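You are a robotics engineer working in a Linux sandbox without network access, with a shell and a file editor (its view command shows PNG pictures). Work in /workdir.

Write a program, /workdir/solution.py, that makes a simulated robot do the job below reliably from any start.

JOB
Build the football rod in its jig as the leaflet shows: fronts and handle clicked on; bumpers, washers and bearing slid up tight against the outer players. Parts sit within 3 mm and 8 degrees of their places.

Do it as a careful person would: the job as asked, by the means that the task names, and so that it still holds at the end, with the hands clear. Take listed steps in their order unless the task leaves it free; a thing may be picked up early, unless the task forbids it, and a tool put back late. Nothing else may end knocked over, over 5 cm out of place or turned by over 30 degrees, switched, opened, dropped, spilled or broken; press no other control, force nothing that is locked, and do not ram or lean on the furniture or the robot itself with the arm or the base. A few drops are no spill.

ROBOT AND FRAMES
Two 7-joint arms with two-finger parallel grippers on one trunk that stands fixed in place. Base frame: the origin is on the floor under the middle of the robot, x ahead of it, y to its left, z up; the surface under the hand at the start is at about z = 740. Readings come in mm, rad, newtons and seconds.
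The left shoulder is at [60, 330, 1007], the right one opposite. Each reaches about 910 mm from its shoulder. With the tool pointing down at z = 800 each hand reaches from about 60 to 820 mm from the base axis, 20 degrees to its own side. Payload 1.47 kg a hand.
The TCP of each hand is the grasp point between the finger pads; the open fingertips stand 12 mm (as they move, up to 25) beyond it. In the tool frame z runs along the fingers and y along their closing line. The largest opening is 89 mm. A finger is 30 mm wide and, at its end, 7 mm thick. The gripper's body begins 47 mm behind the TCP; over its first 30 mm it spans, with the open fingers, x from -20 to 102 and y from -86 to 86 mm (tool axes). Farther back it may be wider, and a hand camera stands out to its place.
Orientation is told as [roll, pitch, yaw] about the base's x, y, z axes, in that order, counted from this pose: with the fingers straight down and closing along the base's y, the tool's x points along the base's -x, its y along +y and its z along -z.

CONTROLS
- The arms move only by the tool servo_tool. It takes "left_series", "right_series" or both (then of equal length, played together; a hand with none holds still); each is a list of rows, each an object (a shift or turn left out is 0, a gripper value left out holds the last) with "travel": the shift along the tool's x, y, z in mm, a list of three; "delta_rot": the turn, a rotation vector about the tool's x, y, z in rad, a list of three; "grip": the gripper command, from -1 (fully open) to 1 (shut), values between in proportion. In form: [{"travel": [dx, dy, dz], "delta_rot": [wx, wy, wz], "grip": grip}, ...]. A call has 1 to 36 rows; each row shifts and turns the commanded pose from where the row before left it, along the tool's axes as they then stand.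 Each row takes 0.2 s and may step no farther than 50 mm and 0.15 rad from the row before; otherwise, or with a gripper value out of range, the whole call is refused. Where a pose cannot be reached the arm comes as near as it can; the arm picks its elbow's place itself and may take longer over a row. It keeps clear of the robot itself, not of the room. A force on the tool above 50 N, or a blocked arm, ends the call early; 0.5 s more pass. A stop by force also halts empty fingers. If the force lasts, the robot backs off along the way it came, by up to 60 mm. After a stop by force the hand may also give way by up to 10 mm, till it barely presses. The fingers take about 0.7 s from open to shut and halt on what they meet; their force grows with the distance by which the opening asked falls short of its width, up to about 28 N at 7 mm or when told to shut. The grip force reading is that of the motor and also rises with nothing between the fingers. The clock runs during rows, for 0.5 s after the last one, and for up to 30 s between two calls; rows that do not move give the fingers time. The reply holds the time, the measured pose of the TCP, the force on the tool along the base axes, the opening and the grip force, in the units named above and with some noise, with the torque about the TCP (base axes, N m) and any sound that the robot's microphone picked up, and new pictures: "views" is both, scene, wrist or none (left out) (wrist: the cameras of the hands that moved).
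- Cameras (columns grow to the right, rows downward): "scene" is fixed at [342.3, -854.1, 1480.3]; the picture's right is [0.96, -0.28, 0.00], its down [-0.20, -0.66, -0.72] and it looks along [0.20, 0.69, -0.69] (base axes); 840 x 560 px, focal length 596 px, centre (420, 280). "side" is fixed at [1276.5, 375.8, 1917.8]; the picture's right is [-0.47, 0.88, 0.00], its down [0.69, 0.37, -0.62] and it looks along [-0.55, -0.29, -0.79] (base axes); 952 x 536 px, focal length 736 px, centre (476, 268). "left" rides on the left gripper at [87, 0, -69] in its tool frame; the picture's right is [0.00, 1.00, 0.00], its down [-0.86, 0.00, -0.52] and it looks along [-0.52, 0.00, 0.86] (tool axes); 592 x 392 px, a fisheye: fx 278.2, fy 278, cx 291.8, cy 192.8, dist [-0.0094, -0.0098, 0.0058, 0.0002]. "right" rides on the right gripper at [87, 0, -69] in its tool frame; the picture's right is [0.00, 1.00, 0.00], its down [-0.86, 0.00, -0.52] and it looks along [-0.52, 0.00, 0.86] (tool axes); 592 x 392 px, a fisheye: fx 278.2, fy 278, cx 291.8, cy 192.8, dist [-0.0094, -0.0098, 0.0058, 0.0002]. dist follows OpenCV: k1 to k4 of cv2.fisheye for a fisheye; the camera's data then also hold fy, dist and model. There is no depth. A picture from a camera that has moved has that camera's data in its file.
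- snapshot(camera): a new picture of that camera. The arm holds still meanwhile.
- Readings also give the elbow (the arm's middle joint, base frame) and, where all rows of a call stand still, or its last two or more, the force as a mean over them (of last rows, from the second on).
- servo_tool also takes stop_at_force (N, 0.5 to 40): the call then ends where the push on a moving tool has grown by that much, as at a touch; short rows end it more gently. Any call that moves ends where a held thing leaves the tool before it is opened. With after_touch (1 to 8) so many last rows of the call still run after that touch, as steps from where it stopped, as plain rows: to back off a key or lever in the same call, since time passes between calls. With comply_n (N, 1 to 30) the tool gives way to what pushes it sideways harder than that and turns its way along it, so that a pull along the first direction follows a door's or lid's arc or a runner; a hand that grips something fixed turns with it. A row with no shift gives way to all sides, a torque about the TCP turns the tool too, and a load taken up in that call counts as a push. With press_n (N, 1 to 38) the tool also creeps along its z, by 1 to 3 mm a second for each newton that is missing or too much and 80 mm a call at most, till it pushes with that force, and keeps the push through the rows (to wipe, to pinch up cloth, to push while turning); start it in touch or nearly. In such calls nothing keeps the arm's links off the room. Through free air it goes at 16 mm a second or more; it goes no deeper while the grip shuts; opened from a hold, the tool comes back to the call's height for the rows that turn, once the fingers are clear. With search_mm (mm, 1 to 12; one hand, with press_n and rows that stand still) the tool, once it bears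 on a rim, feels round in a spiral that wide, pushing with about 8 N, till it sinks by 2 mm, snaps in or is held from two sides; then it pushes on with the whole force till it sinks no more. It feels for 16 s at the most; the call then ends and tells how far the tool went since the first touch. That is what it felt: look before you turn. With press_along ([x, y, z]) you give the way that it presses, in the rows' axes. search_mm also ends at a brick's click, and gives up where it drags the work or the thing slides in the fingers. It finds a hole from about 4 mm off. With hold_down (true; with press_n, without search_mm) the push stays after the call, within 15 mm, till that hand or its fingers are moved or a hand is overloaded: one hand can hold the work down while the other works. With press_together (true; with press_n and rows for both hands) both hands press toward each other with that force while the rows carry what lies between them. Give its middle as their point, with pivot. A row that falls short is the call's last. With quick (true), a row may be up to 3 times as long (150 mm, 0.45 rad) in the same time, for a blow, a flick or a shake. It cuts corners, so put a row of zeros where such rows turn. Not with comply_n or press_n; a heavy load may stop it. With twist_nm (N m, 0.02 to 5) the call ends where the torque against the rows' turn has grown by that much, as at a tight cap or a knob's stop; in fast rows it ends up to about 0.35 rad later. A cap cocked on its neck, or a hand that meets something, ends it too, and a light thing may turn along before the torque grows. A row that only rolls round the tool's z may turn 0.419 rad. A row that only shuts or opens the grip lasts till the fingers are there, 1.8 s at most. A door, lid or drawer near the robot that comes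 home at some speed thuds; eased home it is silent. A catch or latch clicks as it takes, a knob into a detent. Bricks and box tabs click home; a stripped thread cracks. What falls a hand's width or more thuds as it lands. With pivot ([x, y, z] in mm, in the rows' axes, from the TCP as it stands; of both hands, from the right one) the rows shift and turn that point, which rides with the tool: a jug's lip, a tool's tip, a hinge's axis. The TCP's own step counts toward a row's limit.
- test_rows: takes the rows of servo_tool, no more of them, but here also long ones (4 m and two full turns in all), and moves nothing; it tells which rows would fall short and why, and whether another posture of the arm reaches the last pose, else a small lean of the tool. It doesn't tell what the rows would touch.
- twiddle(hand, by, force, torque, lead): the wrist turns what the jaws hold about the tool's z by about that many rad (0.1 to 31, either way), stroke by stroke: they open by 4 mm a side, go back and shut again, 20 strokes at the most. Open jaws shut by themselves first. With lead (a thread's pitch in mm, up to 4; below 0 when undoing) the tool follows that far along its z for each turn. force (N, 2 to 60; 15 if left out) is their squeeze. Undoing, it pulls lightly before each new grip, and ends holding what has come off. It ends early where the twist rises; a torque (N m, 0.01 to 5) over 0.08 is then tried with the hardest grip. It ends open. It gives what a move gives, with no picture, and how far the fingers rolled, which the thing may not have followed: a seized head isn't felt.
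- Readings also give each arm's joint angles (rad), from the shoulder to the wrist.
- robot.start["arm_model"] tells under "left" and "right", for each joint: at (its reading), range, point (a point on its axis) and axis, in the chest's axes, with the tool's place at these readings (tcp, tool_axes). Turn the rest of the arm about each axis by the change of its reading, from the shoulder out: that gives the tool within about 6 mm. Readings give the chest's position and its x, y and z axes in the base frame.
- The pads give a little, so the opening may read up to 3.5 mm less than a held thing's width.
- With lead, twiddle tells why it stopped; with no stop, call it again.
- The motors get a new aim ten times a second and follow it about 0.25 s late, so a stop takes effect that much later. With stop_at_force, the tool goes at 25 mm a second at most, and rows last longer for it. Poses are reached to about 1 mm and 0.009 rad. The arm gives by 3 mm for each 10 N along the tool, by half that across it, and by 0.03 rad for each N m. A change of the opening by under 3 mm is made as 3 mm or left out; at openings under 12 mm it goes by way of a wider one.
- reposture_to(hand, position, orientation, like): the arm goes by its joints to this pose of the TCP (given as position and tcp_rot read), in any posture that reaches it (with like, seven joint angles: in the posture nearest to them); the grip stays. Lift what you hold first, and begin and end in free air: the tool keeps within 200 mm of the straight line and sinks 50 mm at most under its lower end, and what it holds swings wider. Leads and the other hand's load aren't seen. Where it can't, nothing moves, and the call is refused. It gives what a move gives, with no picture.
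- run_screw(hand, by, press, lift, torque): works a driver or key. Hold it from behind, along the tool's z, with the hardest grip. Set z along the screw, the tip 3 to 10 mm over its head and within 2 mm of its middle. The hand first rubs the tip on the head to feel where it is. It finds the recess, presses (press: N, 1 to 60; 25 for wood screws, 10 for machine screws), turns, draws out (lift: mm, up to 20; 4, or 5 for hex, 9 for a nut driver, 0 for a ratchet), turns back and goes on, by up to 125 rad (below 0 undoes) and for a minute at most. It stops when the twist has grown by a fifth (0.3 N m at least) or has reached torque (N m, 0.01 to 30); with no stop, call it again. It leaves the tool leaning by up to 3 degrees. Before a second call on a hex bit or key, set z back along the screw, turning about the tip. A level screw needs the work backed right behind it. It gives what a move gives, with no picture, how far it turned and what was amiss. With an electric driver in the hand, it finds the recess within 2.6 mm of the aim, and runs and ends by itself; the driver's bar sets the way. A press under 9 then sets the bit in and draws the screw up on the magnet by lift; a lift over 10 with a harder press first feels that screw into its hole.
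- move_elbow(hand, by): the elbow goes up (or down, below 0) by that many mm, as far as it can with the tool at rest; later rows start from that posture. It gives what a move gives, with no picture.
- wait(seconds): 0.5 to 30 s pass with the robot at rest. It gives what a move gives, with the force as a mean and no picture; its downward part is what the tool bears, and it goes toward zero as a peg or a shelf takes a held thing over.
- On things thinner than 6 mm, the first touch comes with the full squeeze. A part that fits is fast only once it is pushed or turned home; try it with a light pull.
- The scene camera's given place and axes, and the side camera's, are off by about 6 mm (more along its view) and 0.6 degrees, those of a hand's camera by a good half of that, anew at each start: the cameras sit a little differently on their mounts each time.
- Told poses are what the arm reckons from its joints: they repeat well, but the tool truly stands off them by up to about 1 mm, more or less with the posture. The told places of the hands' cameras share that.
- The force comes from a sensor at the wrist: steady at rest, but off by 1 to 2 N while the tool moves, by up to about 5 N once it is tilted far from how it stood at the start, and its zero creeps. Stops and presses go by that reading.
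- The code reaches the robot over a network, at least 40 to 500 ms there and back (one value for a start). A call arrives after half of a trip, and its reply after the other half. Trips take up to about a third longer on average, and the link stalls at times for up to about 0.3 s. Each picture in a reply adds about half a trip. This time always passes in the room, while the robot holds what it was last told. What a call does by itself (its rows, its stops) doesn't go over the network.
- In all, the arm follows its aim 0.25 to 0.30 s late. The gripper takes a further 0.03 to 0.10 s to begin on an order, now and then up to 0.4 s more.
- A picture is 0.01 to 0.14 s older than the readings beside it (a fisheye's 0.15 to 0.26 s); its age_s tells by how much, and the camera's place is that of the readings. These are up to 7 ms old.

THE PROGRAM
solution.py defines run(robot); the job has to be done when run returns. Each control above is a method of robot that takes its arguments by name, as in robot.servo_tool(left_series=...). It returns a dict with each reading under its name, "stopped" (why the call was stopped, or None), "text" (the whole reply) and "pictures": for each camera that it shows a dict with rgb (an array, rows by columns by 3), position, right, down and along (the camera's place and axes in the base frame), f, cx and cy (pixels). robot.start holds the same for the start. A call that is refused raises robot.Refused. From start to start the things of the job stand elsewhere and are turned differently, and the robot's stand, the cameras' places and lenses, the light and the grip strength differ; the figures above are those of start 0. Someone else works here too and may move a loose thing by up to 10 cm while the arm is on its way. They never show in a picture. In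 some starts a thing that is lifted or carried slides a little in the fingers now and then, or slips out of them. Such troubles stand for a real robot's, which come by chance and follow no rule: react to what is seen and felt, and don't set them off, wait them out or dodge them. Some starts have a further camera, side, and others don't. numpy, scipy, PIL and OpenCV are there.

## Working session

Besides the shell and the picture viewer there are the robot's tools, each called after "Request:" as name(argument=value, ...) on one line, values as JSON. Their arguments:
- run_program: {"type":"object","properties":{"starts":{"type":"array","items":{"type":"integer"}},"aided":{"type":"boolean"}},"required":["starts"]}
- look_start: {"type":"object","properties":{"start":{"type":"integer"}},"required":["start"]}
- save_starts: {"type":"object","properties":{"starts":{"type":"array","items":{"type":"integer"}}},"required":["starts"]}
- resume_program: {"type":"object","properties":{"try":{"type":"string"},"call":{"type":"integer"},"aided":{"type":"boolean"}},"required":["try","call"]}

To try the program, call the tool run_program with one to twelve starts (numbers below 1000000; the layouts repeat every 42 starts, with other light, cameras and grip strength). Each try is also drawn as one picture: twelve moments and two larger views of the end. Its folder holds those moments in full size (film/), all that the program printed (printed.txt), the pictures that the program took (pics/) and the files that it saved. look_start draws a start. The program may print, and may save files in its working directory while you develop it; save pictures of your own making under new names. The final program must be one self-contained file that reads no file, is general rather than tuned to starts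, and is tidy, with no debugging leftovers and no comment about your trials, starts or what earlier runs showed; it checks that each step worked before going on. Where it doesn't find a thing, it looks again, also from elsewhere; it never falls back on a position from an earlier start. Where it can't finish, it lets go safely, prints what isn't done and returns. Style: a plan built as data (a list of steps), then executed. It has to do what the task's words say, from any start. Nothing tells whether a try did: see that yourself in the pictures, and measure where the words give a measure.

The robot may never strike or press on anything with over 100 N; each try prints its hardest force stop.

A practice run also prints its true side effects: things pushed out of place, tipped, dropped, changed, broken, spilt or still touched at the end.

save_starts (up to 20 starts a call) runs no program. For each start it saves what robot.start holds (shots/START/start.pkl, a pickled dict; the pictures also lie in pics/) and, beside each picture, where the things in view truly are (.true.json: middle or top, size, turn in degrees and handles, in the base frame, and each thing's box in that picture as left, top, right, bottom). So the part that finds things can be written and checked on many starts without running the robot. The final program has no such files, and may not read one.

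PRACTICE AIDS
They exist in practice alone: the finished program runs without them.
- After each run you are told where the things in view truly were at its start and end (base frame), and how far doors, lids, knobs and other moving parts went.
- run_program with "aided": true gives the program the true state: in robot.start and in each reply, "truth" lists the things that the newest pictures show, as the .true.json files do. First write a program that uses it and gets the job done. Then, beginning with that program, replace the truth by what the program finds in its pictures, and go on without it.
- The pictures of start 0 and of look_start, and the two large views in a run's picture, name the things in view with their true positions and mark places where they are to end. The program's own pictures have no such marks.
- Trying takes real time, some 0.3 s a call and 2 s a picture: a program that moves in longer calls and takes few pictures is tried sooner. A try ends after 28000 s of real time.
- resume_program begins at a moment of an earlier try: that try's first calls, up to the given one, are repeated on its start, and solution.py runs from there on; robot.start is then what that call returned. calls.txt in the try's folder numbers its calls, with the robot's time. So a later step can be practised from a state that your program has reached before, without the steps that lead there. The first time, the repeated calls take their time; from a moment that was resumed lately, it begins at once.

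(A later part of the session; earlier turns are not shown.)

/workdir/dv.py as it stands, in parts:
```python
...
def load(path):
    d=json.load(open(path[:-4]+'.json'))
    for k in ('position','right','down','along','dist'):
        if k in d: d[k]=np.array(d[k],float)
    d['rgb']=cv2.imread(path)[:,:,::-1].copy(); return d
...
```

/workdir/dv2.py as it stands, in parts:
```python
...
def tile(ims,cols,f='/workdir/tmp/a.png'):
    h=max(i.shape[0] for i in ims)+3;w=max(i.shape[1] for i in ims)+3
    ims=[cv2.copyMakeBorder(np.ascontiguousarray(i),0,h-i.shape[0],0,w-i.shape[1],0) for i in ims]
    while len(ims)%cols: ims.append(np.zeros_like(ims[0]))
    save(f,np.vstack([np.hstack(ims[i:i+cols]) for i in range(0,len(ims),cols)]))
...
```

Request:
run_program(starts=[20,21,22,23,24,25,26,27,28,29,30,31])

```text
start 20: the program ran to its end; ended at 1117 s after 507 calls; force stops 0; side effects: none; picture: runs/041_start20/film.png
truly, at the start (base frame, mm): player back middle [470.0, -209.0, 747.0], turned -153.0 degrees; player back middle [626.0, -356.0, 747.0], turned -107.0 degrees; player back middle [402.0, -385.0, 747.0], turned -179.0 degrees; football rod middle [732.0, -7.0, 772.0], turned 179.0 degrees; rod washer middle [667.0, 202.0, 764.0], turned 179.0 degrees; rod bumper middle [666.0, 152.0, 763.0], turned 179.0 degrees; rod bumper middle [664.0, 87.0, 763.0], turned 179.0 degrees; rod washer middle [663.0, 37.0, 764.0], turned 179.0 degrees; rod bearing middle [662.0, -18.0, 767.0], turned 179.0 degrees; player front middle [655.0, 395.0, 747.0], turned -170.0 degrees; player front middle [670.0, 542.0, 747.0], turned 106.0 degrees; player front middle [488.0, 375.0, 747.0], turned 120.0 degrees; rod handle middle [659.0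, -133.0, 764.0], turned 179.0 degrees; fittings rack middle [661.0, 12.0, 749.0], turned -91.0 degrees
truly, at the end (base frame, mm): player back middle [532.0, 270.0, 789.0], turned -90.0 degrees; player back middle [532.0, -100.0, 789.0], turned -90.0 degrees; player back middle [532.0, 86.0, 789.0], turned -90.0 degrees; football rod middle [546.0, -25.0, 796.0], turned 180.0 degrees; rod washer middle [546.0, 314.0, 795.0], turned -178.0 degrees; rod bumper middle [546.0, 299.0, 795.0], turned -180.0 degrees; rod bumper middle [547.0, -130.0, 795.0], turned 1.0 degrees; rod washer middle [547.0, -145.0, 795.0], turned 176.0 degrees; rod bearing middle [547.0, -163.0, 795.0], turned 177.0 degrees; player front middle [532.0, -100.0, 803.0], turned -89.0 degrees; player front middle [532.0, 270.0, 803.0], turned -90.0 degrees; player front middle [532.0, 86.0, 803.0], turned -90.0 degrees; rod handle middle [547.0, -390.0, 795.0], turned 180.0 degrees
truly, parts that move: air scrubber filter door turns from 0 (shut) to 110 (open) degrees: 0 at the start, 0 to 0 on the way, 0 at the end
lay the left back in its nest: the back is not where it was
The football rod is built.

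start 21: the program ran to its end; ended at 1281 s after 554 calls; force stops 1, the hardest at 50 N; side effects: none; picture: runs/041_start21/film.png
truly, at the start (base frame, mm): player back middle [527.0, -268.0, 747.0], turned 79.0 degrees; player back middle [527.0, -384.0, 747.0], turned -90.0 degrees; player back middle [587.0, -525.0, 747.0], turned -56.0 degrees; football rod middle [740.0, -85.0, 772.0], turned -178.0 degrees; rod washer middle [668.0, 124.0, 764.0], turned -179.0 degrees; rod bumper middle [669.0, 74.0, 763.0], turned -179.0 degrees; rod bumper middle [671.0, 9.0, 763.0], turned -179.0 degrees; rod washer middle [672.0, -41.0, 764.0], turned -179.0 degrees; rod bearing middle [673.0, -96.0, 767.0], turned -179.0 degrees; player front middle [591.0, 304.0, 747.0], turned 88.0 degrees; player front middle [303.0, 26.0, 747.0], turned -25.0 degrees; player front middle [524.0, 460.0, 747.0], turned -97.0 degrees; rod handle middle [676.0, -211.0, 764.0], turned -179.0 degrees; fittings rack middle [671.0, -66.0, 749.0], turned -89.0 degrees
truly, at the end (base frame, mm): player back middle [532.0, -200.0, 789.0], turned -90.0 degrees; player back middle [532.0, 170.0, 789.0], turned -90.0 degrees; player back middle [532.0, -14.0, 789.0], turned -90.0 degrees; football rod middle [546.0, -125.0, 796.0], turned 180.0 degrees; rod washer middle [546.0, 214.0, 795.0], turned 0.0 degrees; rod bumper middle [545.0, 199.0, 795.0], turned 180.0 degrees; rod bumper middle [547.0, -230.0, 795.0], turned -180.0 degrees; rod washer middle [546.0, -244.0, 795.0], turned -180.0 degrees; rod bearing middle [547.0, -263.0, 795.0], turned 180.0 degrees; player front middle [532.0, -15.0, 803.0], turned -90.0 degrees; player front middle [532.0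, 170.0, 803.0], turned -90.0 degrees; player front middle [532.0, -200.0, 803.0], turned -90.0 degrees; rod handle middle [547.0, -490.0, 795.0], turned 180.0 degrees
lay the right back in its nest: the fingers shut on 0 mm, not on the back
click the right front on: the front slipped out of the fingers
The football rod is built.

start 22: the program ran to its end; ended at 1049 s after 527 calls; force stops 0; side effects: none; picture: runs/041_start22/film.png
truly, at the start (base frame, mm): player back middle [629.0, -406.0, 747.0], turned 143.0 degrees; player back middle [486.0, -375.0, 747.0], turned 122.0 degrees; player back middle [343.0, -502.0, 747.0], turned -80.0 degrees; football rod middle [733.0, -114.0, 772.0], turned 178.0 degrees; rod washer middle [661.0, 68.0, 764.0], turned 176.0 degrees; rod bumper middle [658.0, 18.0, 763.0], turned 176.0 degrees; rod bumper middle [653.0, -47.0, 763.0], turned 176.0 degrees; rod washer middle [650.0, -97.0, 764.0], turned 176.0 degrees; rod bearing middle [646.0, -152.0, 767.0], turned 176.0 degrees; player front middle [699.0, 270.0, 747.0], turned -177.0 degrees; player front middle [407.0, 335.0, 747.0], turned -139.0 degrees; player front middle [595.0, 311.0, 747.0], turned -75.0 degrees; rod handle middle [638.0, -267.0, 764.0], turned 176.0 degrees; fittings rack middle [647.0, -122.0, 749.0], turned -94.0 degrees
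truly, at the end (base frame, mm): player back middle [532.0, -250.0, 789.0], turned -90.0 degrees; player back middle [532.0, -64.0, 789.0], turned -90.0 degrees; player back middle [532.0, 120.0, 789.0], turned -90.0 degrees; football rod middle [546.0, -175.0, 796.0], turned 180.0 degrees; rod washer middle [545.0, 164.0, 795.0], turned 180.0 degrees; rod bumper middle [545.0, 149.0, 795.0], turned 179.0 degrees; rod bumper middle [547.0, -280.0, 795.0], turned 178.0 degrees; rod washer middle [547.0, -294.0, 795.0], turned 175.0 degrees; rod bearing middle [547.0, -313.0, 796.0], turned 173.0 degrees; player front middle [532.0, 120.0, 803.0], turned -90.0 degrees; player front middle [533.0, -250.0, 803.0], turned -89.0 degrees; player front middle [532.0, -64.0, 803.0], turned -90.0 degrees; rod handle middle [548.0, -540.0, 795.0], turned 179.0 degrees
click the right front on: the front slipped out of the fingers
click the middle front on: the front slipped out of the fingers
The football rod is built.

start 23: the program ran to its end; ended at 956 s after 540 calls; force stops 0; side effects: none; picture: runs/041_start23/film.png
truly, at the start (base frame, mm): player back middle [556.0, -298.0, 747.0], turned -86.0 degrees; player back middle [603.0, -522.0, 747.0], turned -91.0 degrees; player back middle [592.0, -414.0, 747.0], turned -143.0 degrees; football rod middle [781.0, -119.0, 772.0], turned -180.0 degrees; rod washer middle [682.0, 152.0, 764.0], turned -178.0 degrees; rod bumper middle [684.0, 102.0, 763.0], turned -178.0 degrees; rod bumper middle [687.0, 37.0, 763.0], turned -178.0 degrees; rod washer middle [689.0, -13.0, 764.0], turned -178.0 degrees; rod bearing middle [692.0, -68.0, 767.0], turned -178.0 degrees; player front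 middle [463.0, 402.0, 747.0], turned 63.0 degrees; player front middle [469.0, 182.0, 747.0], turned 19.0 degrees; player front middle [755.0, 332.0, 747.0], turned 109.0 degrees; rod handle middle [696.0, -182.0, 764.0], turned -178.0 degrees; fittings rack middle [689.0, -38.0, 749.0], turned -88.0 degrees
truly, at the end (base frame, mm): player back middle [582.0, 170.0, 789.0], turned -90.0 degrees; player back middle [582.0, -200.0, 789.0], turned -90.0 degrees; player back middle [582.0, -14.0, 789.0], turned -90.0 degrees; football rod middle [596.0, -125.0, 796.0], turned 180.0 degrees; rod washer middle [597.0, -245.0, 795.0], turned -2.0 degrees; rod bumper middle [595.0, 199.0, 795.0], turned 177.0 degrees; rod bumper middle [597.0, -230.0, 795.0], turned 155.0 degrees; rod washer middle [595.0, 214.0, 795.0], turned 173.0 degrees; rod bearing middle [597.0, -263.0, 795.0], turned 165.0 degrees; player front middle [582.0, -200.0, 803.0], turned -89.0 degrees; player front middle [582.0, 170.0, 803.0], turned -90.0 degrees; player front middle [582.0, -15.0, 803.0], turned -89.0 degrees; rod handle middle [598.0, -490.0, 795.0], turned 180.0 degrees
The football rod is built.

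start 24: the program ran to its end; ended at 875 s after 485 calls; force stops 0; side effects: none; picture: runs/041_start24/film.png
truly, at the start (base frame, mm): player back middle [414.0, -352.0, 747.0], turned -113.0 degrees; player back middle [420.0, -67.0, 747.0], turned -172.0 degrees; player back middle [391.0, -526.0, 747.0], turned -87.0 degrees; football rod middle [730.0, -189.0, 772.0], turned -179.0 degrees; rod washer middle [662.0, 89.0, 764.0], turned 178.0 degrees; rod bumper middle [660.0, 39.0, 763.0], turned 178.0 degrees; rod bumper middle [657.0, -26.0, 763.0], turned 178.0 degrees; rod washer middle [655.0, -76.0, 764.0], turned 178.0 degrees; rod bearing middle [653.0, -131.0, 767.0], turned 178.0 degrees; player front middle [391.0, 77.0, 747.0], turned -46.0 degrees; player front middle [453.0, 378.0, 747.0], turned -122.0 degrees; player front middle [657.0, 192.0, 747.0], turned 13.0 degrees; rod handle middle [649.0, -246.0, 764.0], turned 178.0 degrees; fittings rack middle [653.0, -101.0, 749.0], turned -92.0 degrees; rod rest middle [730.0, -189.0, 756.0], turned -89.0 degrees
truly, at the end (base frame, mm): player back middle [532.0, 120.0, 789.0], turned -90.0 degrees; player back middle [532.0, -250.0, 789.0], turned -90.0 degrees; player back middle [532.0, -65.0, 789.0], turned -90.0 degrees; football rod middle [546.0, -175.0, 796.0], turned 180.0 degrees; rod washer middle [546.0, 164.0, 795.0], turned 178.0 degrees; rod bumper middle [546.0, 149.0, 795.0], turned 179.0 degrees; rod bumper middle [546.0, -280.0, 795.0], turned 178.0 degrees; rod washer middle [546.0, -294.0, 795.0], turned 175.0 degrees; rod bearing middle [545.0, -313.0, 796.0], turned 167.0 degrees; player front middle [532.0, -250.0, 803.0], turned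 -90.0 degrees; player front middle [532.0, -65.0, 803.0], turned -90.0 degrees; player front middle [532.0, 120.0, 803.0], turned -89.0 degrees; rod handle middle [545.0, -540.0, 795.0], turned 180.0 degrees
The football rod is built.

start 25: the program ran to its end; ended at 819 s after 434 calls; force stops 0; side effects: none; picture: runs/041_start25/film.png
truly, at the start (base frame, mm): player back middle [640.0, -418.0, 747.0], turned -111.0 degrees; player back middle [654.0, -301.0, 747.0], turned 130.0 degrees; player back middle [425.0, -246.0, 747.0], turned -90.0 degrees; football rod middle [732.0, 47.0, 772.0], turned -180.0 degrees; rod washer middle [672.0, 206.0, 764.0], turned 175.0 degrees; rod bumper middle [668.0, 157.0, 763.0], turned 175.0 degrees; rod bumper middle [662.0, 92.0, 763.0], turned 175.0 degrees; rod washer middle [658.0, 42.0, 764.0], turned 175.0 degrees; rod bearing middle [654.0, -13.0, 767.0], turned 175.0 degrees; player front middle [451.0, 439.0, 747.0], turned -145.0 degrees; player front middle [623.0, 482.0, 747.0], turned 156.0 degrees; player front middle [430.0, 577.0, 747.0], turned -101.0 degrees; rod handle middle [645.0, -128.0, 764.0], turned 175.0 degrees; fittings rack middle [655.0, 17.0, 749.0], turned -95.0 degrees
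truly, at the end (base frame, mm): player back middle [532.0, -99.0, 789.0], turned -90.0 degrees; player back middle [532.0, 86.0, 789.0], turned -90.0 degrees; player back middle [532.0, 271.0, 789.0], turned -90.0 degrees; football rod middle [545.0, -24.0, 796.0], turned 0.0 degrees; rod washer middle [546.0, 315.0, 795.0], turned 0.0 degrees; rod bumper middle [546.0, 300.0, 795.0], turned 179.0 degrees; rod bumper middle [545.0, -129.0, 795.0], turned 0.0 degrees; rod washer middle [545.0, -144.0, 795.0], turned 0.0 degrees; rod bearing middle [545.0, -162.0, 795.0], turned 179.0 degrees; player front middle [532.0, -100.0, 803.0], turned -89.0 degrees; player front middle [532.0, 270.0, 803.0], turned -90.0 degrees; player front middle [532.0, 85.0, 803.0], turned -89.0 degrees; rod handle middle [545.0, -389.0, 795.0], turned 179.0 degrees
The football rod is built.

start 26: the program ran to its end; ended at 1001 s after 516 calls; force stops 0; side effects: none; picture: runs/041_start26/film.png
truly, at the start (base frame, mm): player back middle [479.0, -371.0, 747.0], turned -33.0 degrees; player back middle [599.0, -557.0, 747.0], turned 65.0 degrees; player back middle [469.0, -475.0, 747.0], turned 89.0 degrees; football rod middle [721.0, -75.0, 772.0], turned -179.0 degrees; rod washer middle [646.0, 78.0, 764.0], turned -179.0 degrees; rod bumper middle [646.0, 28.0, 763.0], turned -179.0 degrees; rod bumper middle [647.0, -37.0, 763.0], turned -179.0 degrees; rod washer middle [647.0, -87.0, 764.0], turned -179.0 degrees; rod bearing middle [648.0, -142.0, 767.0], turned -179.0 degrees; player front middle [369.0, 270.0, 747.0], turned -147.0 degrees; player front middle [346.0, 403.0, 747.0], turned -42.0 degrees; player front middle [617.0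, 258.0, 747.0], turned -44.0 degrees; rod handle middle [649.0, -257.0, 764.0], turned -179.0 degrees; fittings rack middle [647.0, -112.0, 749.0], turned -89.0 degrees
truly, at the end (base frame, mm): player back middle [532.0, 121.0, 789.0], turned -90.0 degrees; player back middle [533.0, -249.0, 789.0], turned -90.0 degrees; player back middle [532.0, -64.0, 789.0], turned -90.0 degrees; football rod middle [546.0, -174.0, 796.0], turned 180.0 degrees; rod washer middle [545.0, 166.0, 795.0], turned 177.0 degrees; rod bumper middle [545.0, 151.0, 795.0], turned 2.0 degrees; rod bumper middle [547.0, -279.0, 795.0], turned 179.0 degrees; rod washer middle [547.0, -293.0, 795.0], turned 179.0 degrees; rod bearing middle [547.0, -312.0, 795.0], turned 176.0 degrees; player front middle [533.0, -249.0, 803.0], turned -90.0 degrees; player front middle [532.0, -64.0, 803.0], turned -90.0 degrees; player front middle [532.0, 121.0, 803.0], turned -91.0 degrees; rod handle middle [548.0, -539.0, 795.0], turned 177.0 degrees
lay the rod over the pins: the fingers did not get round the rod
click the middle front on: the front slipped out of the fingers
The football rod is built.

start 27: the program ran to its end; ended at 977 s after 526 calls; force stops 0; side effects: none; picture: runs/041_start27/film.png
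truly, at the start (base frame, mm): player back middle [659.0, -267.0, 747.0], turned 160.0 degrees; player back middle [356.0, -280.0, 747.0], turned -84.0 degrees; player back middle [463.0, -162.0, 747.0], turned -89.0 degrees; football rod middle [746.0, 28.0, 772.0], turned 180.0 degrees; rod washer middle [657.0, 218.0, 764.0], turned -180.0 degrees; rod bumper middle [657.0, 168.0, 763.0], turned -180.0 degrees; rod bumper middle [658.0, 103.0, 763.0], turned -180.0 degrees; rod washer middle [658.0, 53.0, 764.0], turned -180.0 degrees; rod bearing middle [659.0, -2.0, 767.0], turned -180.0 degrees; player front middle [351.0, 295.0, 747.0], turned -82.0 degrees; player front middle [444.0, 494.0, 747.0], turned -42.0 degrees; player front middle [695.0, 344.0, 747.0], turned -113.0 degrees; rod handle middle [660.0, -117.0, 764.0], turned -180.0 degrees; fittings rack middle [658.0, 28.0, 749.0], turned -90.0 degrees; rod rest middle [745.0, 28.0, 756.0], turned -90.0 degrees
truly, at the end (base frame, mm): player back middle [532.0, 85.0, 789.0], turned -90.0 degrees; player back middle [532.0, 270.0, 789.0], turned -90.0 degrees; player back middle [532.0, -100.0, 789.0], turned -90.0 degrees; football rod middle [547.0, -26.0, 796.0], turned 180.0 degrees; rod washer middle [546.0, 315.0, 795.0], turned 170.0 degrees; rod bumper middle [546.0, 299.0, 795.0], turned 179.0 degrees; rod bumper middle [547.0, -131.0, 795.0], turned 180.0 degrees; rod washer middle [547.0, -145.0, 795.0], turned 179.0 degrees; rod bearing middle [547.0, -164.0, 795.0], turned 179.0 degrees; player front middle [532.0, -100.0, 803.0], turned -90.0 degrees; player front middle [532.0, 85.0, 803.0], turned -90.0 degrees; player front middle [532.0, 270.0, 803.0], turned -90.0 degrees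; rod handle middle [547.0, -391.0, 795.0], turned 180.0 degrees
click the handle on: the handle slipped out of the fingers
The football rod is built.

start 28: the program ran to its end; ended at 1148 s after 530 calls; force stops 0; side effects: none; picture: runs/041_start28/film.png
truly, at the start (base frame, mm): player back middle [358.0, -252.0, 747.0], turned 35.0 degrees; player back middle [559.0, -231.0, 747.0], turned 21.0 degrees; player back middle [610.0, -418.0, 747.0], turned 178.0 degrees; football rod middle [746.0, -4.0, 772.0], turned -180.0 degrees; rod washer middle [650.0, 222.0, 764.0], turned -177.0 degrees; rod bumper middle [653.0, 172.0, 763.0], turned -177.0 degrees; rod bumper middle [656.0, 107.0, 763.0], turned -177.0 degrees; rod washer middle [659.0, 57.0, 764.0], turned -177.0 degrees; rod bearing middle [663.0, 3.0, 767.0], turned -177.0 degrees; player front middle [641.0, 376.0, 747.0], turned 2.0 degrees; player front middle [692.0, 529.0, 747.0], turned -10.0 degrees; player front middle [457.0, 430.0, 747.0], turned -108.0 degrees; rod handle middle [669.0, -112.0, 764.0], turned -177.0 degrees; fittings rack middle [660.0, 32.0, 749.0], turned -87.0 degrees
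truly, at the end (base frame, mm): player back middle [532.0, 270.0, 789.0], turned -90.0 degrees; player back middle [532.0, 86.0, 789.0], turned -90.0 degrees; player back middle [532.0, -100.0, 789.0], turned -90.0 degrees; football rod middle [546.0, -25.0, 796.0], turned 180.0 degrees; rod washer middle [546.0, 314.0, 795.0], turned 180.0 degrees; rod bumper middle [546.0, 299.0, 795.0], turned 178.0 degrees; rod bumper middle [546.0, -130.0, 795.0], turned 179.0 degrees; rod washer middle [546.0, -144.0, 795.0], turned 178.0 degrees; rod bearing middle [547.0, -163.0, 796.0], turned 1.0 degrees; player front middle [532.0, 86.0, 803.0], turned -90.0 degrees; player front middle [532.0, 270.0, 803.0], turned -90.0 degrees; player front middle [532.0, -100.0, 803.0], turned -89.0 degrees; rod handle middle [546.0, -390.0, 795.0], turned 180.0 degrees
slide the bearing on: the bearing slipped out of the fingers
click the handle on: the handle slipped out of the fingers
The football rod is built.

start 29: the program ran to its end; ended at 920 s after 459 calls; force stops 0; side effects: none; picture: runs/041_start29/film.png
truly, at the start (base frame, mm): player back middle [370.0, -250.0, 747.0], turned 132.0 degrees; player back middle [678.0, -405.0, 747.0], turned 58.0 degrees; player back middle [531.0, -477.0, 747.0], turned 130.0 degrees; football rod middle [789.0, -103.0, 772.0], turned -179.0 degrees; rod washer middle [698.0, 91.0, 764.0], turned 179.0 degrees; rod bumper middle [697.0, 41.0, 763.0], turned 179.0 degrees; rod bumper middle [696.0, -24.0, 763.0], turned 179.0 degrees; rod washer middle [695.0, -74.0, 764.0], turned 179.0 degrees; rod bearing middle [694.0, -129.0, 767.0], turned 179.0 degrees; player front middle [531.0, 426.0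, 747.0], turned -120.0 degrees; player front middle [463.0, 223.0, 747.0], turned -19.0 degrees; player front middle [628.0, 278.0, 747.0], turned -165.0 degrees; rod handle middle [692.0, -244.0, 764.0], turned 179.0 degrees; fittings rack middle [693.0, -99.0, 749.0], turned -91.0 degrees
truly, at the end (base frame, mm): player back middle [582.0, 121.0, 789.0], turned -90.0 degrees; player back middle [582.0, -249.0, 789.0], turned -90.0 degrees; player back middle [582.0, -64.0, 789.0], turned -90.0 degrees; football rod middle [596.0, -174.0, 796.0], turned 180.0 degrees; rod washer middle [596.0, 165.0, 795.0], turned -180.0 degrees; rod bumper middle [596.0, 150.0, 795.0], turned 180.0 degrees; rod bumper middle [595.0, -279.0, 795.0], turned 177.0 degrees; rod washer middle [595.0, -294.0, 795.0], turned 145.0 degrees; rod bearing middle [595.0, -312.0, 795.0], turned 173.0 degrees; player front middle [582.0, -64.0, 803.0], turned -90.0 degrees; player front middle [582.0, -249.0, 803.0], turned -90.0 degrees; player front middle [582.0, 121.0, 803.0], turned -90.0 degrees; rod handle middle [595.0, -539.0, 795.0], turned 179.0 degrees
The football rod is built.

start 30: the program ran to its end; ended at 932 s after 474 calls; force stops 0; side effects: none; picture: runs/041_start30/film.png
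truly, at the start (base frame, mm): player back middle [630.0, -288.0, 747.0], turned -90.0 degrees; player back middle [663.0, -502.0, 747.0], turned 50.0 degrees; player back middle [415.0, -327.0, 747.0], turned -1.0 degrees; football rod middle [743.0, -37.0, 772.0], turned -179.0 degrees; rod washer middle [647.0, 145.0, 764.0], turned 178.0 degrees; rod bumper middle [645.0, 95.0, 763.0], turned 178.0 degrees; rod bumper middle [643.0, 30.0, 763.0], turned 178.0 degrees; rod washer middle [642.0, -20.0, 764.0], turned 178.0 degrees; rod bearing middle [640.0, -75.0, 767.0], turned 178.0 degrees; player front middle [412.0, 263.0, 747.0], turned 11.0 degrees; player front middle [354.0, 421.0, 747.0], turned 81.0 degrees; player front middle [705.0, 352.0, 747.0], turned 42.0 degrees; rod handle middle [636.0, -190.0, 764.0], turned 178.0 degrees; fittings rack middle [640.0, -45.0, 749.0], turned -92.0 degrees
truly, at the end (base frame, mm): player back middle [532.0, -200.0, 789.0], turned -90.0 degrees; player back middle [532.0, -14.0, 789.0], turned -90.0 degrees; player back middle [532.0, 170.0, 789.0], turned -90.0 degrees; football rod middle [546.0, -125.0, 796.0], turned 0.0 degrees; rod washer middle [546.0, 214.0, 795.0], turned 0.0 degrees; rod bumper middle [546.0, 199.0, 795.0], turned 0.0 degrees; rod bumper middle [547.0, -230.0, 795.0], turned 0.0 degrees; rod washer middle [547.0, -245.0, 795.0], turned -180.0 degrees; rod bearing middle [546.0, -263.0, 795.0], turned 180.0 degrees; player front middle [532.0, -200.0, 803.0], turned -90.0 degrees; player front middle [532.0, 170.0, 803.0], turned -90.0 degrees; player front middle [532.0, -15.0, 803.0], turned -90.0 degrees; rod handle middle [547.0, -490.0, 795.0], turned 179.0 degrees
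The football rod is built.

start 31: the program ran to its end; ended at 2809 s after 1011 calls; force stops 0; side effects: none; picture: runs/041_start31/film.png
truly, at the start (base frame, mm): player back middle [360.0, -177.0, 747.0], turned -52.0 degrees; player back middle [648.0, -278.0, 747.0], turned -22.0 degrees; player back middle [464.0, -335.0, 747.0], turned 68.0 degrees; football rod middle [742.0, 46.0, 772.0], turned 179.0 degrees; rod washer middle [648.0, 206.0, 764.0], turned 178.0 degrees; rod bumper middle [647.0, 156.0, 763.0], turned 178.0 degrees; rod bumper middle [645.0, 91.0, 763.0], turned 178.0 degrees; rod washer middle [644.0, 41.0, 764.0], turned 178.0 degrees; rod bearing middle [642.0, -14.0, 767.0], turned 178.0 degrees; player front middle [399.0, 236.0, 747.0], turned 172.0 degrees; player front middle [605.0, 397.0, 747.0], turned -162.0 degrees; player front middle [490.0, 554.0, 747.0], turned -95.0 degrees; rod handle middle [639.0, -129.0, 764.0], turned 178.0 degrees; fittings rack middle [642.0, 16.0, 749.0], turned -92.0 degrees; rod rest middle [741.0, 46.0, 756.0], turned -91.0 degrees
truly, at the end (base frame, mm): player back middle [532.0, 270.0, 789.0], turned -90.0 degrees; player back middle [532.0, -100.0, 789.0], turned -90.0 degrees; player back middle [532.0, 85.0, 789.0], turned -90.0 degrees; football rod middle [546.0, -25.0, 796.0], turned 180.0 degrees; rod washer middle [648.0, 206.0, 764.0], turned 178.0 degrees; rod bumper middle [647.0, 156.0, 763.0], turned 178.0 degrees; rod bumper middle [645.0, 91.0, 763.0], turned 178.0 degrees; rod washer middle [644.0, 41.0, 764.0], turned 178.0 degrees; rod bearing middle [642.0, -14.0, 767.0], turned 178.0 degrees; player front middle [532.0, -100.0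, 803.0], turned -90.0 degrees; player front middle [532.0, 85.0, 803.0], turned -90.0 degrees; player front middle [431.0, 125.0, 764.0], turned 0.0 degrees; rod handle middle [639.0, -129.0, 764.0], turned 178.0 degrees
lay the left back in its nest: the back slipped out of the fingers
lay the rod over the pins: the fingers did not get round the rod
click the middle front on: a front is nowhere to be seen
click the left front on: a front is nowhere to be seen
click the left front on: a front is nowhere to be seen
click the left front on: a front is nowhere to be seen
click the left front on: a front is nowhere to be seen
click the left front on: a front is nowhere to be seen
click the left front on: a front is nowhere to be seen
click the left front on: no front can be taken hold of
click the left front on: a front is nowhere to be seen
click the left front on: a front is nowhere to be seen
click the left front on: a front is nowhere to be seen
Not done: click the left front on; slide the left bumper on; slide the right bumper on; slide the left washer on; slide the right washer on; slide the bearing on; click the handle on; see that the right side is still tight; see that the left side is still tight
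```

```bash
cd /workdir && md5sum solution.py && ls runs/041_start31 && ls runs/041_start31/pics | wc -l && wc -l runs/041_start31/calls.txt && sed -n 1,3p runs/041_start31/calls.txt | cut -c1-200 && grep -n -i "left the tool\|thud\|snap" runs/041_start31/calls.txt | grep -v snapshot | cut -c1-200 | head -20
```

```text
cec8032cc2c3e7f7cb36bd3f229e4b0f  solution.py
calls.txt
film
film.png
pics
printed.txt
solution.py
590
1011 runs/041_start31/calls.txt
1 0.6 s snapshot
2 8.4 s reposture_to
3 9.7 s servo_tool
```

View /workdir/runs/041_start31/film.png

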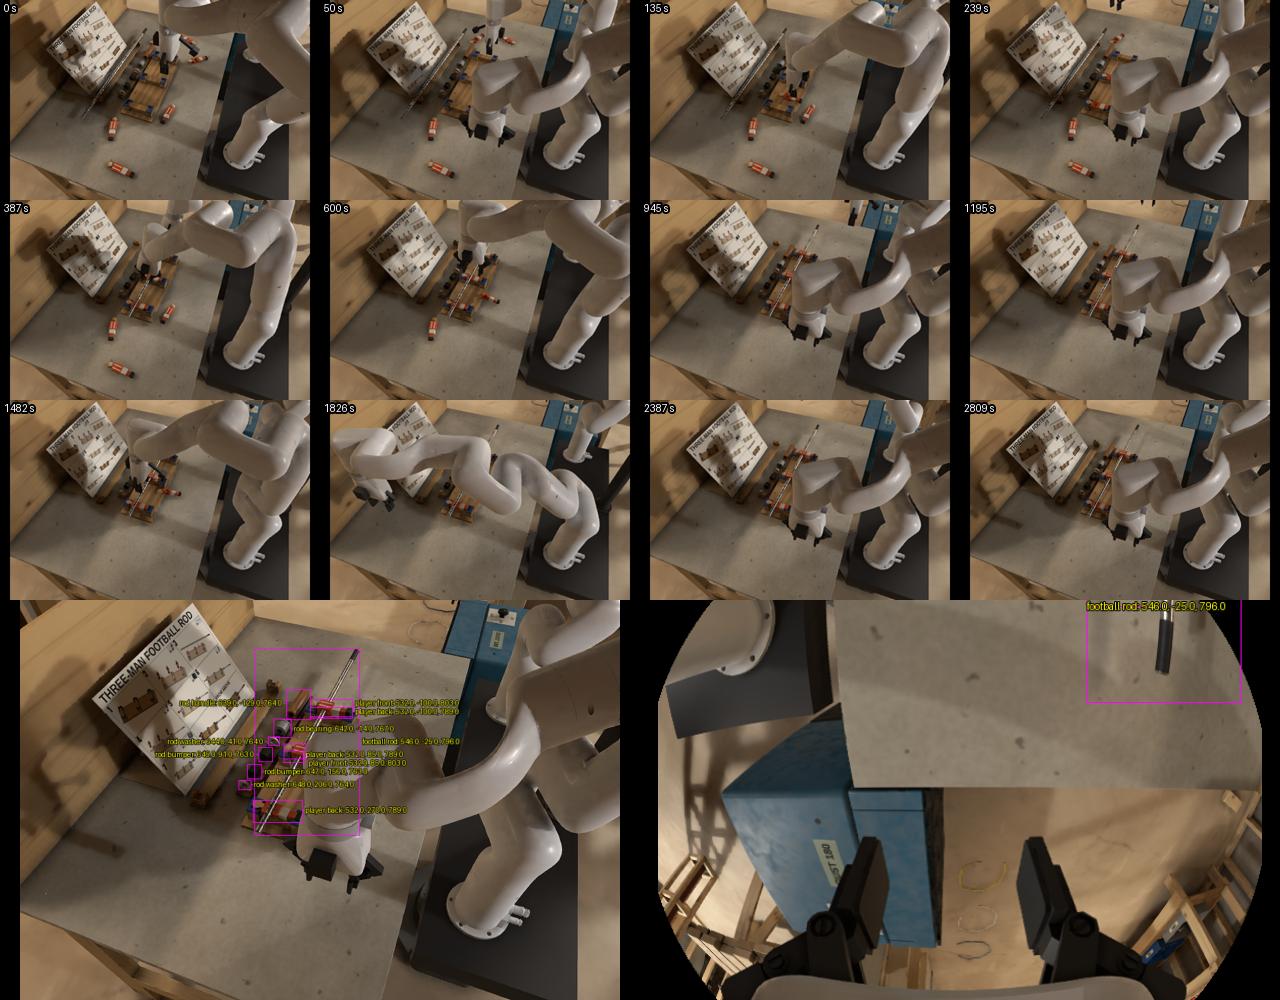

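```bash
cd /workdir && awk '$2>425 && $2<600' runs/041_start31/calls.txt | awk '{printf "%s:%s:%s ", $1,$2,substr($4,1,4)} END {print ""}'; ls runs/041_start31/pics | grep png | sed -n 25,75p | tr '\n' ' '; cat runs/041_start31/pics/$(ls runs/041_start31/pics | grep json | sed -n 40p); cat devlog.py | head -80
```

```text
162:426.3:serv 163:428.3:serv 164:430.2:serv 165:431.7:serv 166:432.4:snap 167:434.6:serv 168:436.0:serv 169:438.5:serv 170:440.0:serv 171:441.4:serv 172:443.0:serv 173:444.4:serv 174:445.9:serv 175:447.9:serv 176:449.3:serv 177:450.6:serv 178:451.9:serv 179:453.7:serv 180:455.5:serv 181:458.3:repo 182:460.3:serv 183:461.1:snap 184:462.9:serv 185:464.2:serv 186:465.4:serv 187:466.7:serv 188:469.4:serv 189:471.1:serv 190:479.4:serv 191:482.1:serv 192:484.2:serv 193:484.9:snap 194:488.2:serv 195:489.1:snap 196:493.0:serv 197:493.8:snap 198:509.5:serv 199:510.2:snap 200:515.1:serv 201:515.9:snap 202:521.6:serv 203:522.6:snap 204:526.1:serv 205:529.3:repo 206:530.7:serv 207:531.4:snap 208:535.2:serv 209:539.6:repo 210:541.5:serv 211:542.3:snap 212:546.7:serv 213:547.4:snap 214:563.8:serv 215:566.3:repo 216:567.7:serv 217:568.4:snap 218:571.7:serv 219:575.8:repo 220:577.7:serv 221:578.5:snap 222:582.8:serv 223:583.5:snap 224:599.9:serv 
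095_right.png 1002_right.png 1007_left.png 1009_left.png 1011_left.png 1013_left.png 1015_left.png 1017_left.png 1020_left.png 1022_left.png 1024_left.png 1028_left.png 1030_left.png 1032_left.png 1036_left.png 1040_left.png 1044_left.png 1048_left.png 1052_left.png 1056_left.png 1060_left.png 1062_left.png 1068_right.png 106_right.png 1072_right.png 1074_right.png 1079_right.png 112_right.png 117_right.png 123_right.png 128_right.png 133_left.png 134_right.png 148_right.png 150_right.png 157_left.png 159_left.png 164_left.png 165_right.png 175_left.png 176_right.png 182_left.png 183_right.png 189_left.png 196_left.png 201_left.png 220_left.png 231_left.png 233_left.png 235_left.png 237_left.png {"position": [431.7, -2.3, 985.1], "right": [-0.0007, 1.0, 0.0007], "down": [0.856, 0.0002, 0.517], "along": [0.517, 0.001, -0.856], "f": 278.2, "cx": 291.8, "cy": 192.8, "fy": 278.0, "dist": [-0.0094, -0.0098, 0.0058, 0.0002], "model": "fisheye", "age_s": 0.221}

# ---- development logging
import sys as _sys, pickle as _pickle, traceback as _tb
_N=[0];_B=[None];_P=[0]
_print=print;_LOG=[]
def print(*a):
    s=' '.join(str(x) for x in a)
    with open('dev.log','a') as f: f.write(s+'\n')
    if not s.startswith((' ','STEP')): _print(f'#{_N[0]}',s[:900] if s.startswith('Trace') else s.split(': ')[-1][:70])
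class _Count:
    def __init__(s,r): s.r=r;s.start=r.start;s.Refused=r.Refused
    def __getattr__(s,k):
        f=getattr(s.r,k)
        def g(**a):
            _N[0]+=1;r=f(**a);_P[0]+=len(r.get('pictures') or {});return r
        return g
for _k in ('swing','ease_arm'):
    def _w(f,k):
        def g(h,*a):
            n=h.rig.reading['time_s'];f(h,*a);print(f"    #{_N[0]} {k} {h.name} {'REFUSED ' if n==h.rig.reading['time_s'] else ''}p={h.tool[:3,3].round()} j={np.round(h.rig.reading[h.name+'_joint angles'],1).tolist()}")
        return g
    setattr(Hand,_k,_w(getattr(Hand,_k),_k))
_send=Rig.send
def _logsend(self,series,**o):
    r=_send(self,series,**o);R=self.reading
    snd=[l.split(';')[0].replace('the force on the tool changed by as much as was asked','FORCE')[:110] for l in R['text'].split('\n') if l.split(':')[0] not in ('time_s','chest position','chest axes','stops so far') and (l.startswith(('left hand','right hand')) or not l.startswith(('left','right','truth')))]
    for h in series:
        y,l=yaw_and_lean(h.tool)
        print(f"    #{_N[0]} {R['time_s']:.0f}s {h.name[0]} n={len(series[h])} {'saf' if o else ''} p={R[h.name+'_position']} yaw={y:.2f} lean={l[:2].round(2)} w={h.width} g={h.grip_force} F={R[h.name+'_wrist_force']} j={np.round(R[h.name+'_joint angles'],1).tolist()}".replace(', ',' '),snd or '')
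        _JOINTS.append((_N[0],h.name,h.tool,R[h.name+'_joint angles'],R[h.name+'_elbow']))
    return r
Rig.send=_logsend
_look=Hand.look
def _loglook(self):
    v=_look(self);_A.clear();print(f"  look #{_N[0]} {self.name} by {_sys._getframe(1).f_code.co_name}/{_sys._getframe(2).f_code.co_name} w={self.width}")
    _VIEWS.append((_N[0],self.name,self.width,self.tool,self.mount,self.balance,[(t.kind.name,t.pose) for t in _things()],self.held if self.load else None));_TRUTH[_N[0]]=self.rig.reading.get('truth');return v
_VIEWS=[];_TRUTH={};_JOINTS=[]
Hand.look=_loglook
def _things(): b=_B[0];return [*b.parts,b.jig,b.rack,b.rest,b.leaflet]
def _truth(thing,T):
    ts=[t for t in _B[0].rig.reading.get('truth',[]) if t['name'].endswith(thing.kind.name)]
    if not ts: return ''
    c=apply(T,(0,0,7 if thing.kind in (BACK,FRONT) else 0));t=min(ts,key=lambda t:np.linalg.norm(c-t['centre']))
    return f"truth {t['centre']} yaw {t['yaw']} tilt {t['tilt']} err {(c-t['centre']).round(1)}"
_fit=Bench.fit;_A=[]
def _logfit(self,thing,views,T,sigma,*a,**k):
    f=_fit(self,thing,views,T,sigma,*a,**k);who=_sys._getframe(1);who=who.f_back if who.f_code.co_name[0]=='<' else who
    _A.append(f.agreement)
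    many=who.f_code.co_name in('calibrate','identify','best_from','candidates','gap_of')
    if not many: print(f"  fit {thing.kind.name} in {who.f_code.co_name} a={f.agreement:.2f}/{f.count} d={f.x[:3].round(1)} {np.degrees(f.x[3:]).round(1)} at {f.pose[:3,3].round(1)}",_truth(thing,f.pose))
    return f
Bench.fit=_logfit
def _wrap(name,show):
    f=globals()[name]
    def g(*a,**k):
        t=time.process_time();r=f(*a,**k);t=time.process_time()-t
        if r is not None or name!='plan_grasp': print(f"  {name}: {show(r,*a)}"+f" ({t:.0f}s)"*(t>1))
        return r
    globals()[name]=g
_wrap('lower',lambda r,h,g,*a:f"high {h.load.pose[2,3]-g[2,3]:.1f}")
_wrap('find_hole',lambda r,*a:np.round(r,2))
_wrap('gap_of',lambda r,b,t,s:f"{r:.1f} {_truth(t,t.pose)}")
_wrap('plan_grasp',lambda r,*a:r and f"{r.hand.name} {r.thing.kind.name} {r.thing.pose[:2,3].round()} cost {r.cost:.2f} tool {r.grasp.tool[:3,3].round()} {yaw_and_lean(r.grasp.tool)[1].round(2)} yaw {yaw_and_lean(r.grasp.tool)[0]:.1f} open {r.opening}")
for _n in ('relay','rake'): _wrap(_n,lambda r,*a:r)
def _show(t): return f"{t.kind.name} at {t.pose[:3,3].round(1)} x{t.pose[:3,0].round(2)} y{t.pose[:3,1].round(2)} {_truth(t,t.pose)}"
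_wrap('examine',lambda r,b,t,*a:r and _show(t))
_wrap('look_at_load',lambda r,b,h:f"in tool {h.held[:3,3].round(1)} {_show(h.load)}")
_wrap('candidates',lambda r,*a:[T[:3,3].round().tolist() for T in r[:3]])
_srun=Scan.run
def _logscan(self,*a):
    t=time.process_time();r=_srun(self,*a)
    if _sys._getframe(1).f_code.co_name not in('identify','candidates','<listcomp>'): print(f"  scan in {_sys._getframe(1).f_code.co_name}",[(round(float(s),2),*T[:2,3].round().tolist()) for s,T in r[:5]],f"{time.process_time()-t:.1f}s")
    return r
Scan.run=_logscan
_STATES={}
def _state(b):
    return dict(things=[(None if t.pose is None else t.pose.tolist(),t.loose) for t in _things()],hands=[(h.mount.tolist(),h.balance.tolist(),h.aim.tolist(),float(h.yaw)) for h in b.rig.hands])
def _dump():
    _pickle.dump(dict(states=_STATES,views=_VIEWS,joints=_JOINTS,truth=_TRUTH),open('dev.pkl','wb'))
```

```bash
cd /workdir && cat > pv.py <<'EOF'
"""pv.py RUN.START cols scale n...: tiles raw pictures of a clean run"""
from dv2 import *
import sys
d='/workdir/runs/'+sys.argv[1].replace('.','_start')
ims=[]
for n in sys.argv[4:]:
    f=glob.glob(f'{d}/pics/{int(n):03d}_*.png')[0];im=np.asarray(load(f)['rgb'],np.float32)
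    im=cv2.resize(np.clip(im*1.35,0,255).astype(np.uint8),None,fx=float(sys.argv[3]),fy=float(sys.argv[3]),interpolation=cv2.INTER_CUBIC)
    ims.append(cv2.putText(im,f.split('/')[-1][:-4],(5,16),0,.6,(255,255,0),1))
tile(ims,int(sys.argv[2]))
EOF
ls runs/041_start31/pics | grep png | sort -n | sed -n 42,70p | tr '\n' ' '; python pv.py 041.31 3 0.8 189 196 201 220 231 233 235 237 239
```

```text
183_right.png 189_left.png 196_left.png 201_left.png 220_left.png 231_left.png 233_left.png 235_left.png 237_left.png 240_left.png 242_left.png 246_left.png 251_left.png 253_left.png 257_left.png 262_left.png 264_left.png 269_left.png 273_left.png 277_left.png 280_left.png 286_right.png 288_right.png 294_left.png 300_right.png 305_right.png 307_right.png 311_right.png 317_left.png Traceback (most recent call last):
  File "/workdir/pv.py", line 7, in <module>
    f=glob.glob(f'{d}/pics/{int(n):03d}_*.png')[0];im=np.asarray(load(f)['rgb'],np.float32)
      ~~~~~~~~~~~~~~~~~~~~~~~~~~~~~~~~~~~~~~~~~^^^
IndexError: list index out of range
```

View /workdir/tmp/a.png

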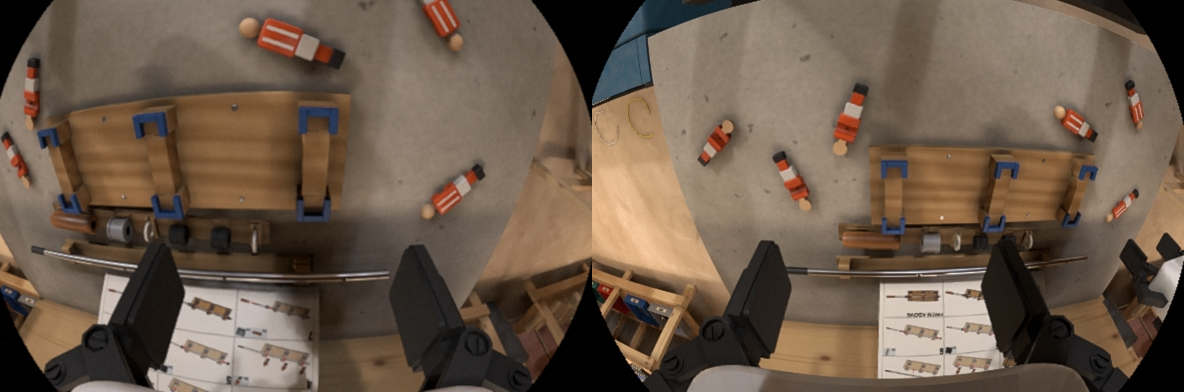

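```bash
cd /workdir && python pv.py 041.31 3 0.8 201 220 231 233 235 237 240 242 246
```

```text
(no output)
```

View /workdir/tmp/a.png

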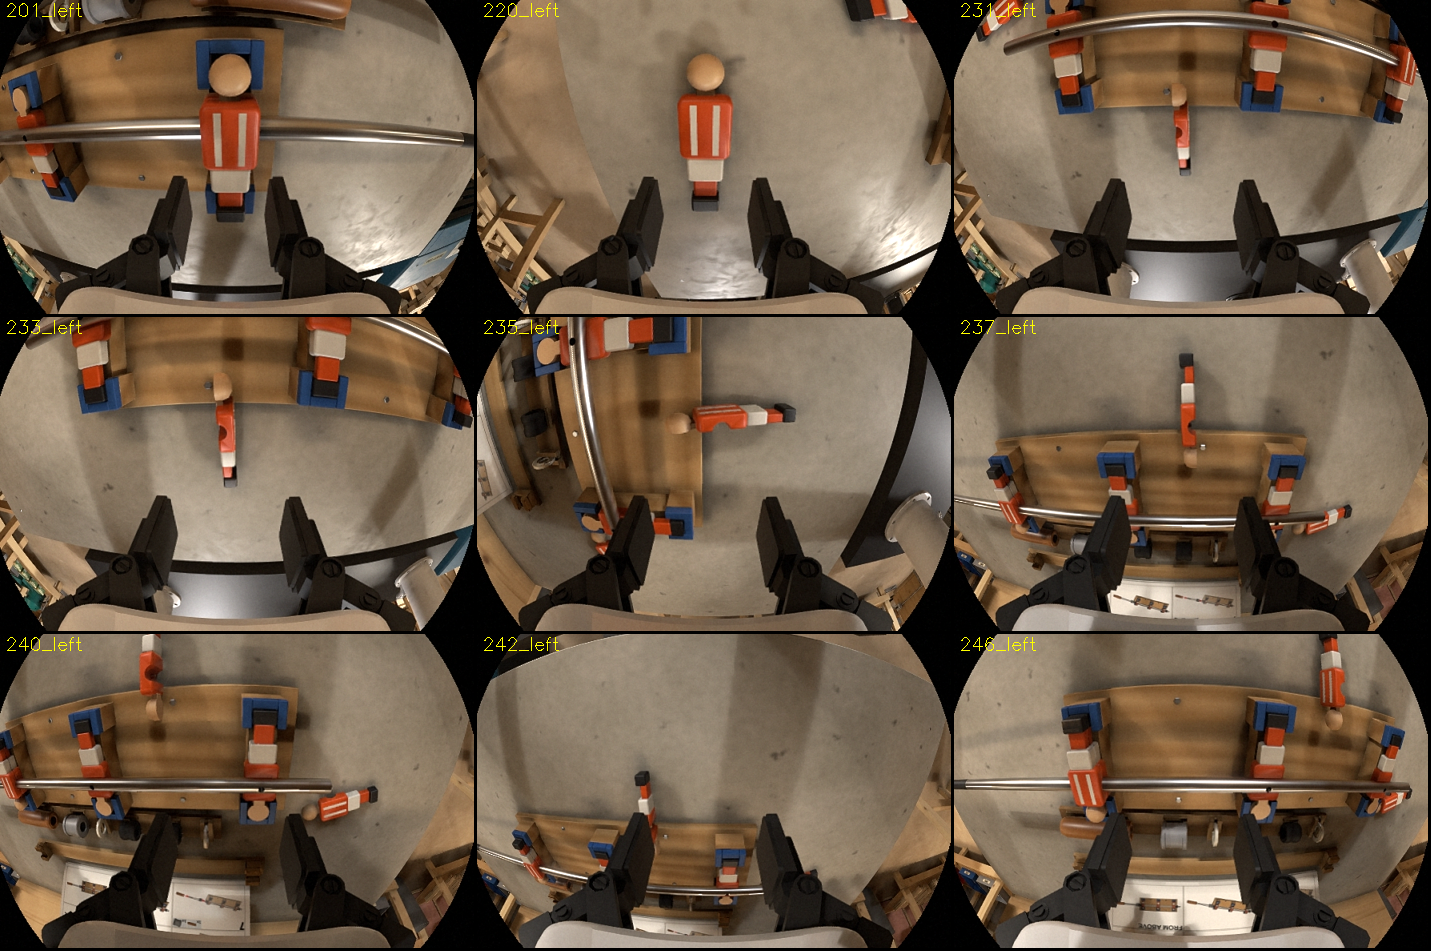

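```bash
cd /workdir && ls runs/041_start31/pics | grep png | sort -n | sed -n 1,24p | tr '\n' ' '; echo; sed -n 80,140p devlog.py; sed -n 186,200p runs/041_start31/calls.txt
```

```text
000_left.png 000_right.png 000_scene.png 000_side.png 001_left.png 008_left.png 010_left.png 013_left.png 016_left.png 024_right.png 026_right.png 029_right.png 032_right.png 038_right.png 042_right.png 047_right.png 054_left.png 058_left.png 067_left.png 070_left.png 072_left.png 075_left.png 081_left.png 088_left.png 
    _pickle.dump(dict(states=_STATES,views=_VIEWS,joints=_JOINTS,truth=_TRUTH),open('dev.pkl','wb'))
_perform=perform
def perform(bench,step):
    _B[0]=bench;i=next(i for i,s in enumerate(_PLAN) if s is step)
    print(f"STEP {i} {step.name} after call {_N[0]} t={bench.rig.reading['time_s']:.0f} cpu={time.process_time():.0f}");_STATES[i]=(_N[0],_state(bench));_dump()
    if i>=_STOP: return False
    r=_perform(bench,step)
    if step.action is measure_jig:
      for h in bench.rig.hands: print('  mount',h.mount[:3,3].round(2),turn_of(h.mount).round(4),'jig',bench.jig.pose[:3,3].round(2),round(yaw_of(bench.jig.pose),4))
    return r
_empty=empty_hands
def empty_hands(b):
    e=_sys.exc_info()[1]
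    if not isinstance(e,Trouble): print(_tb.format_exc()[-800:])
    _empty(b)
_PLAN=list(PLAN);_STOP=99;_RESUME=None
_Bench=Bench
def Bench(robot):
    if _RESUME:
        robot.start['arm_model']={'left':{'point':[[60,330,0]]},'right':{'point':[[60,-330,0]]}}
        robot.start['pictures']={k:{'rgb':np.full((8,8,3),99)} for k in('left','right')}
    b=_B[0]=_Bench(robot)
    if _RESUME:
        i,(_N[0],st)=_RESUME;del PLAN[:i]
        for t,(p,l) in zip(_things(),st['things']): t.pose,t.loose=None if p is None else np.array(p),l
        for h,(m,ba,a,y) in zip(b.rig.hands,st['hands']): h.mount,h.balance,h.aim,h.yaw=np.array(m),np.array(ba,np.float32),np.array(a),y
    return b
_run=run
def run(robot):
    np.set_printoptions(suppress=True)
    try: _run(_Count(robot))
    except Exception: print(_tb.format_exc())
    _dump()
186 465.4 s servo_tool
187 466.7 s servo_tool
188 469.4 s servo_tool
189 471.1 s servo_tool
190 479.4 s servo_tool
191 482.1 s servo_tool
192 484.2 s servo_tool
193 484.9 s snapshot
194 488.2 s servo_tool
195 489.1 s snapshot
196 493.0 s servo_tool
197 493.8 s snapshot
198 509.5 s servo_tool
199 510.2 s snapshot
200 515.1 s servo_tool
```

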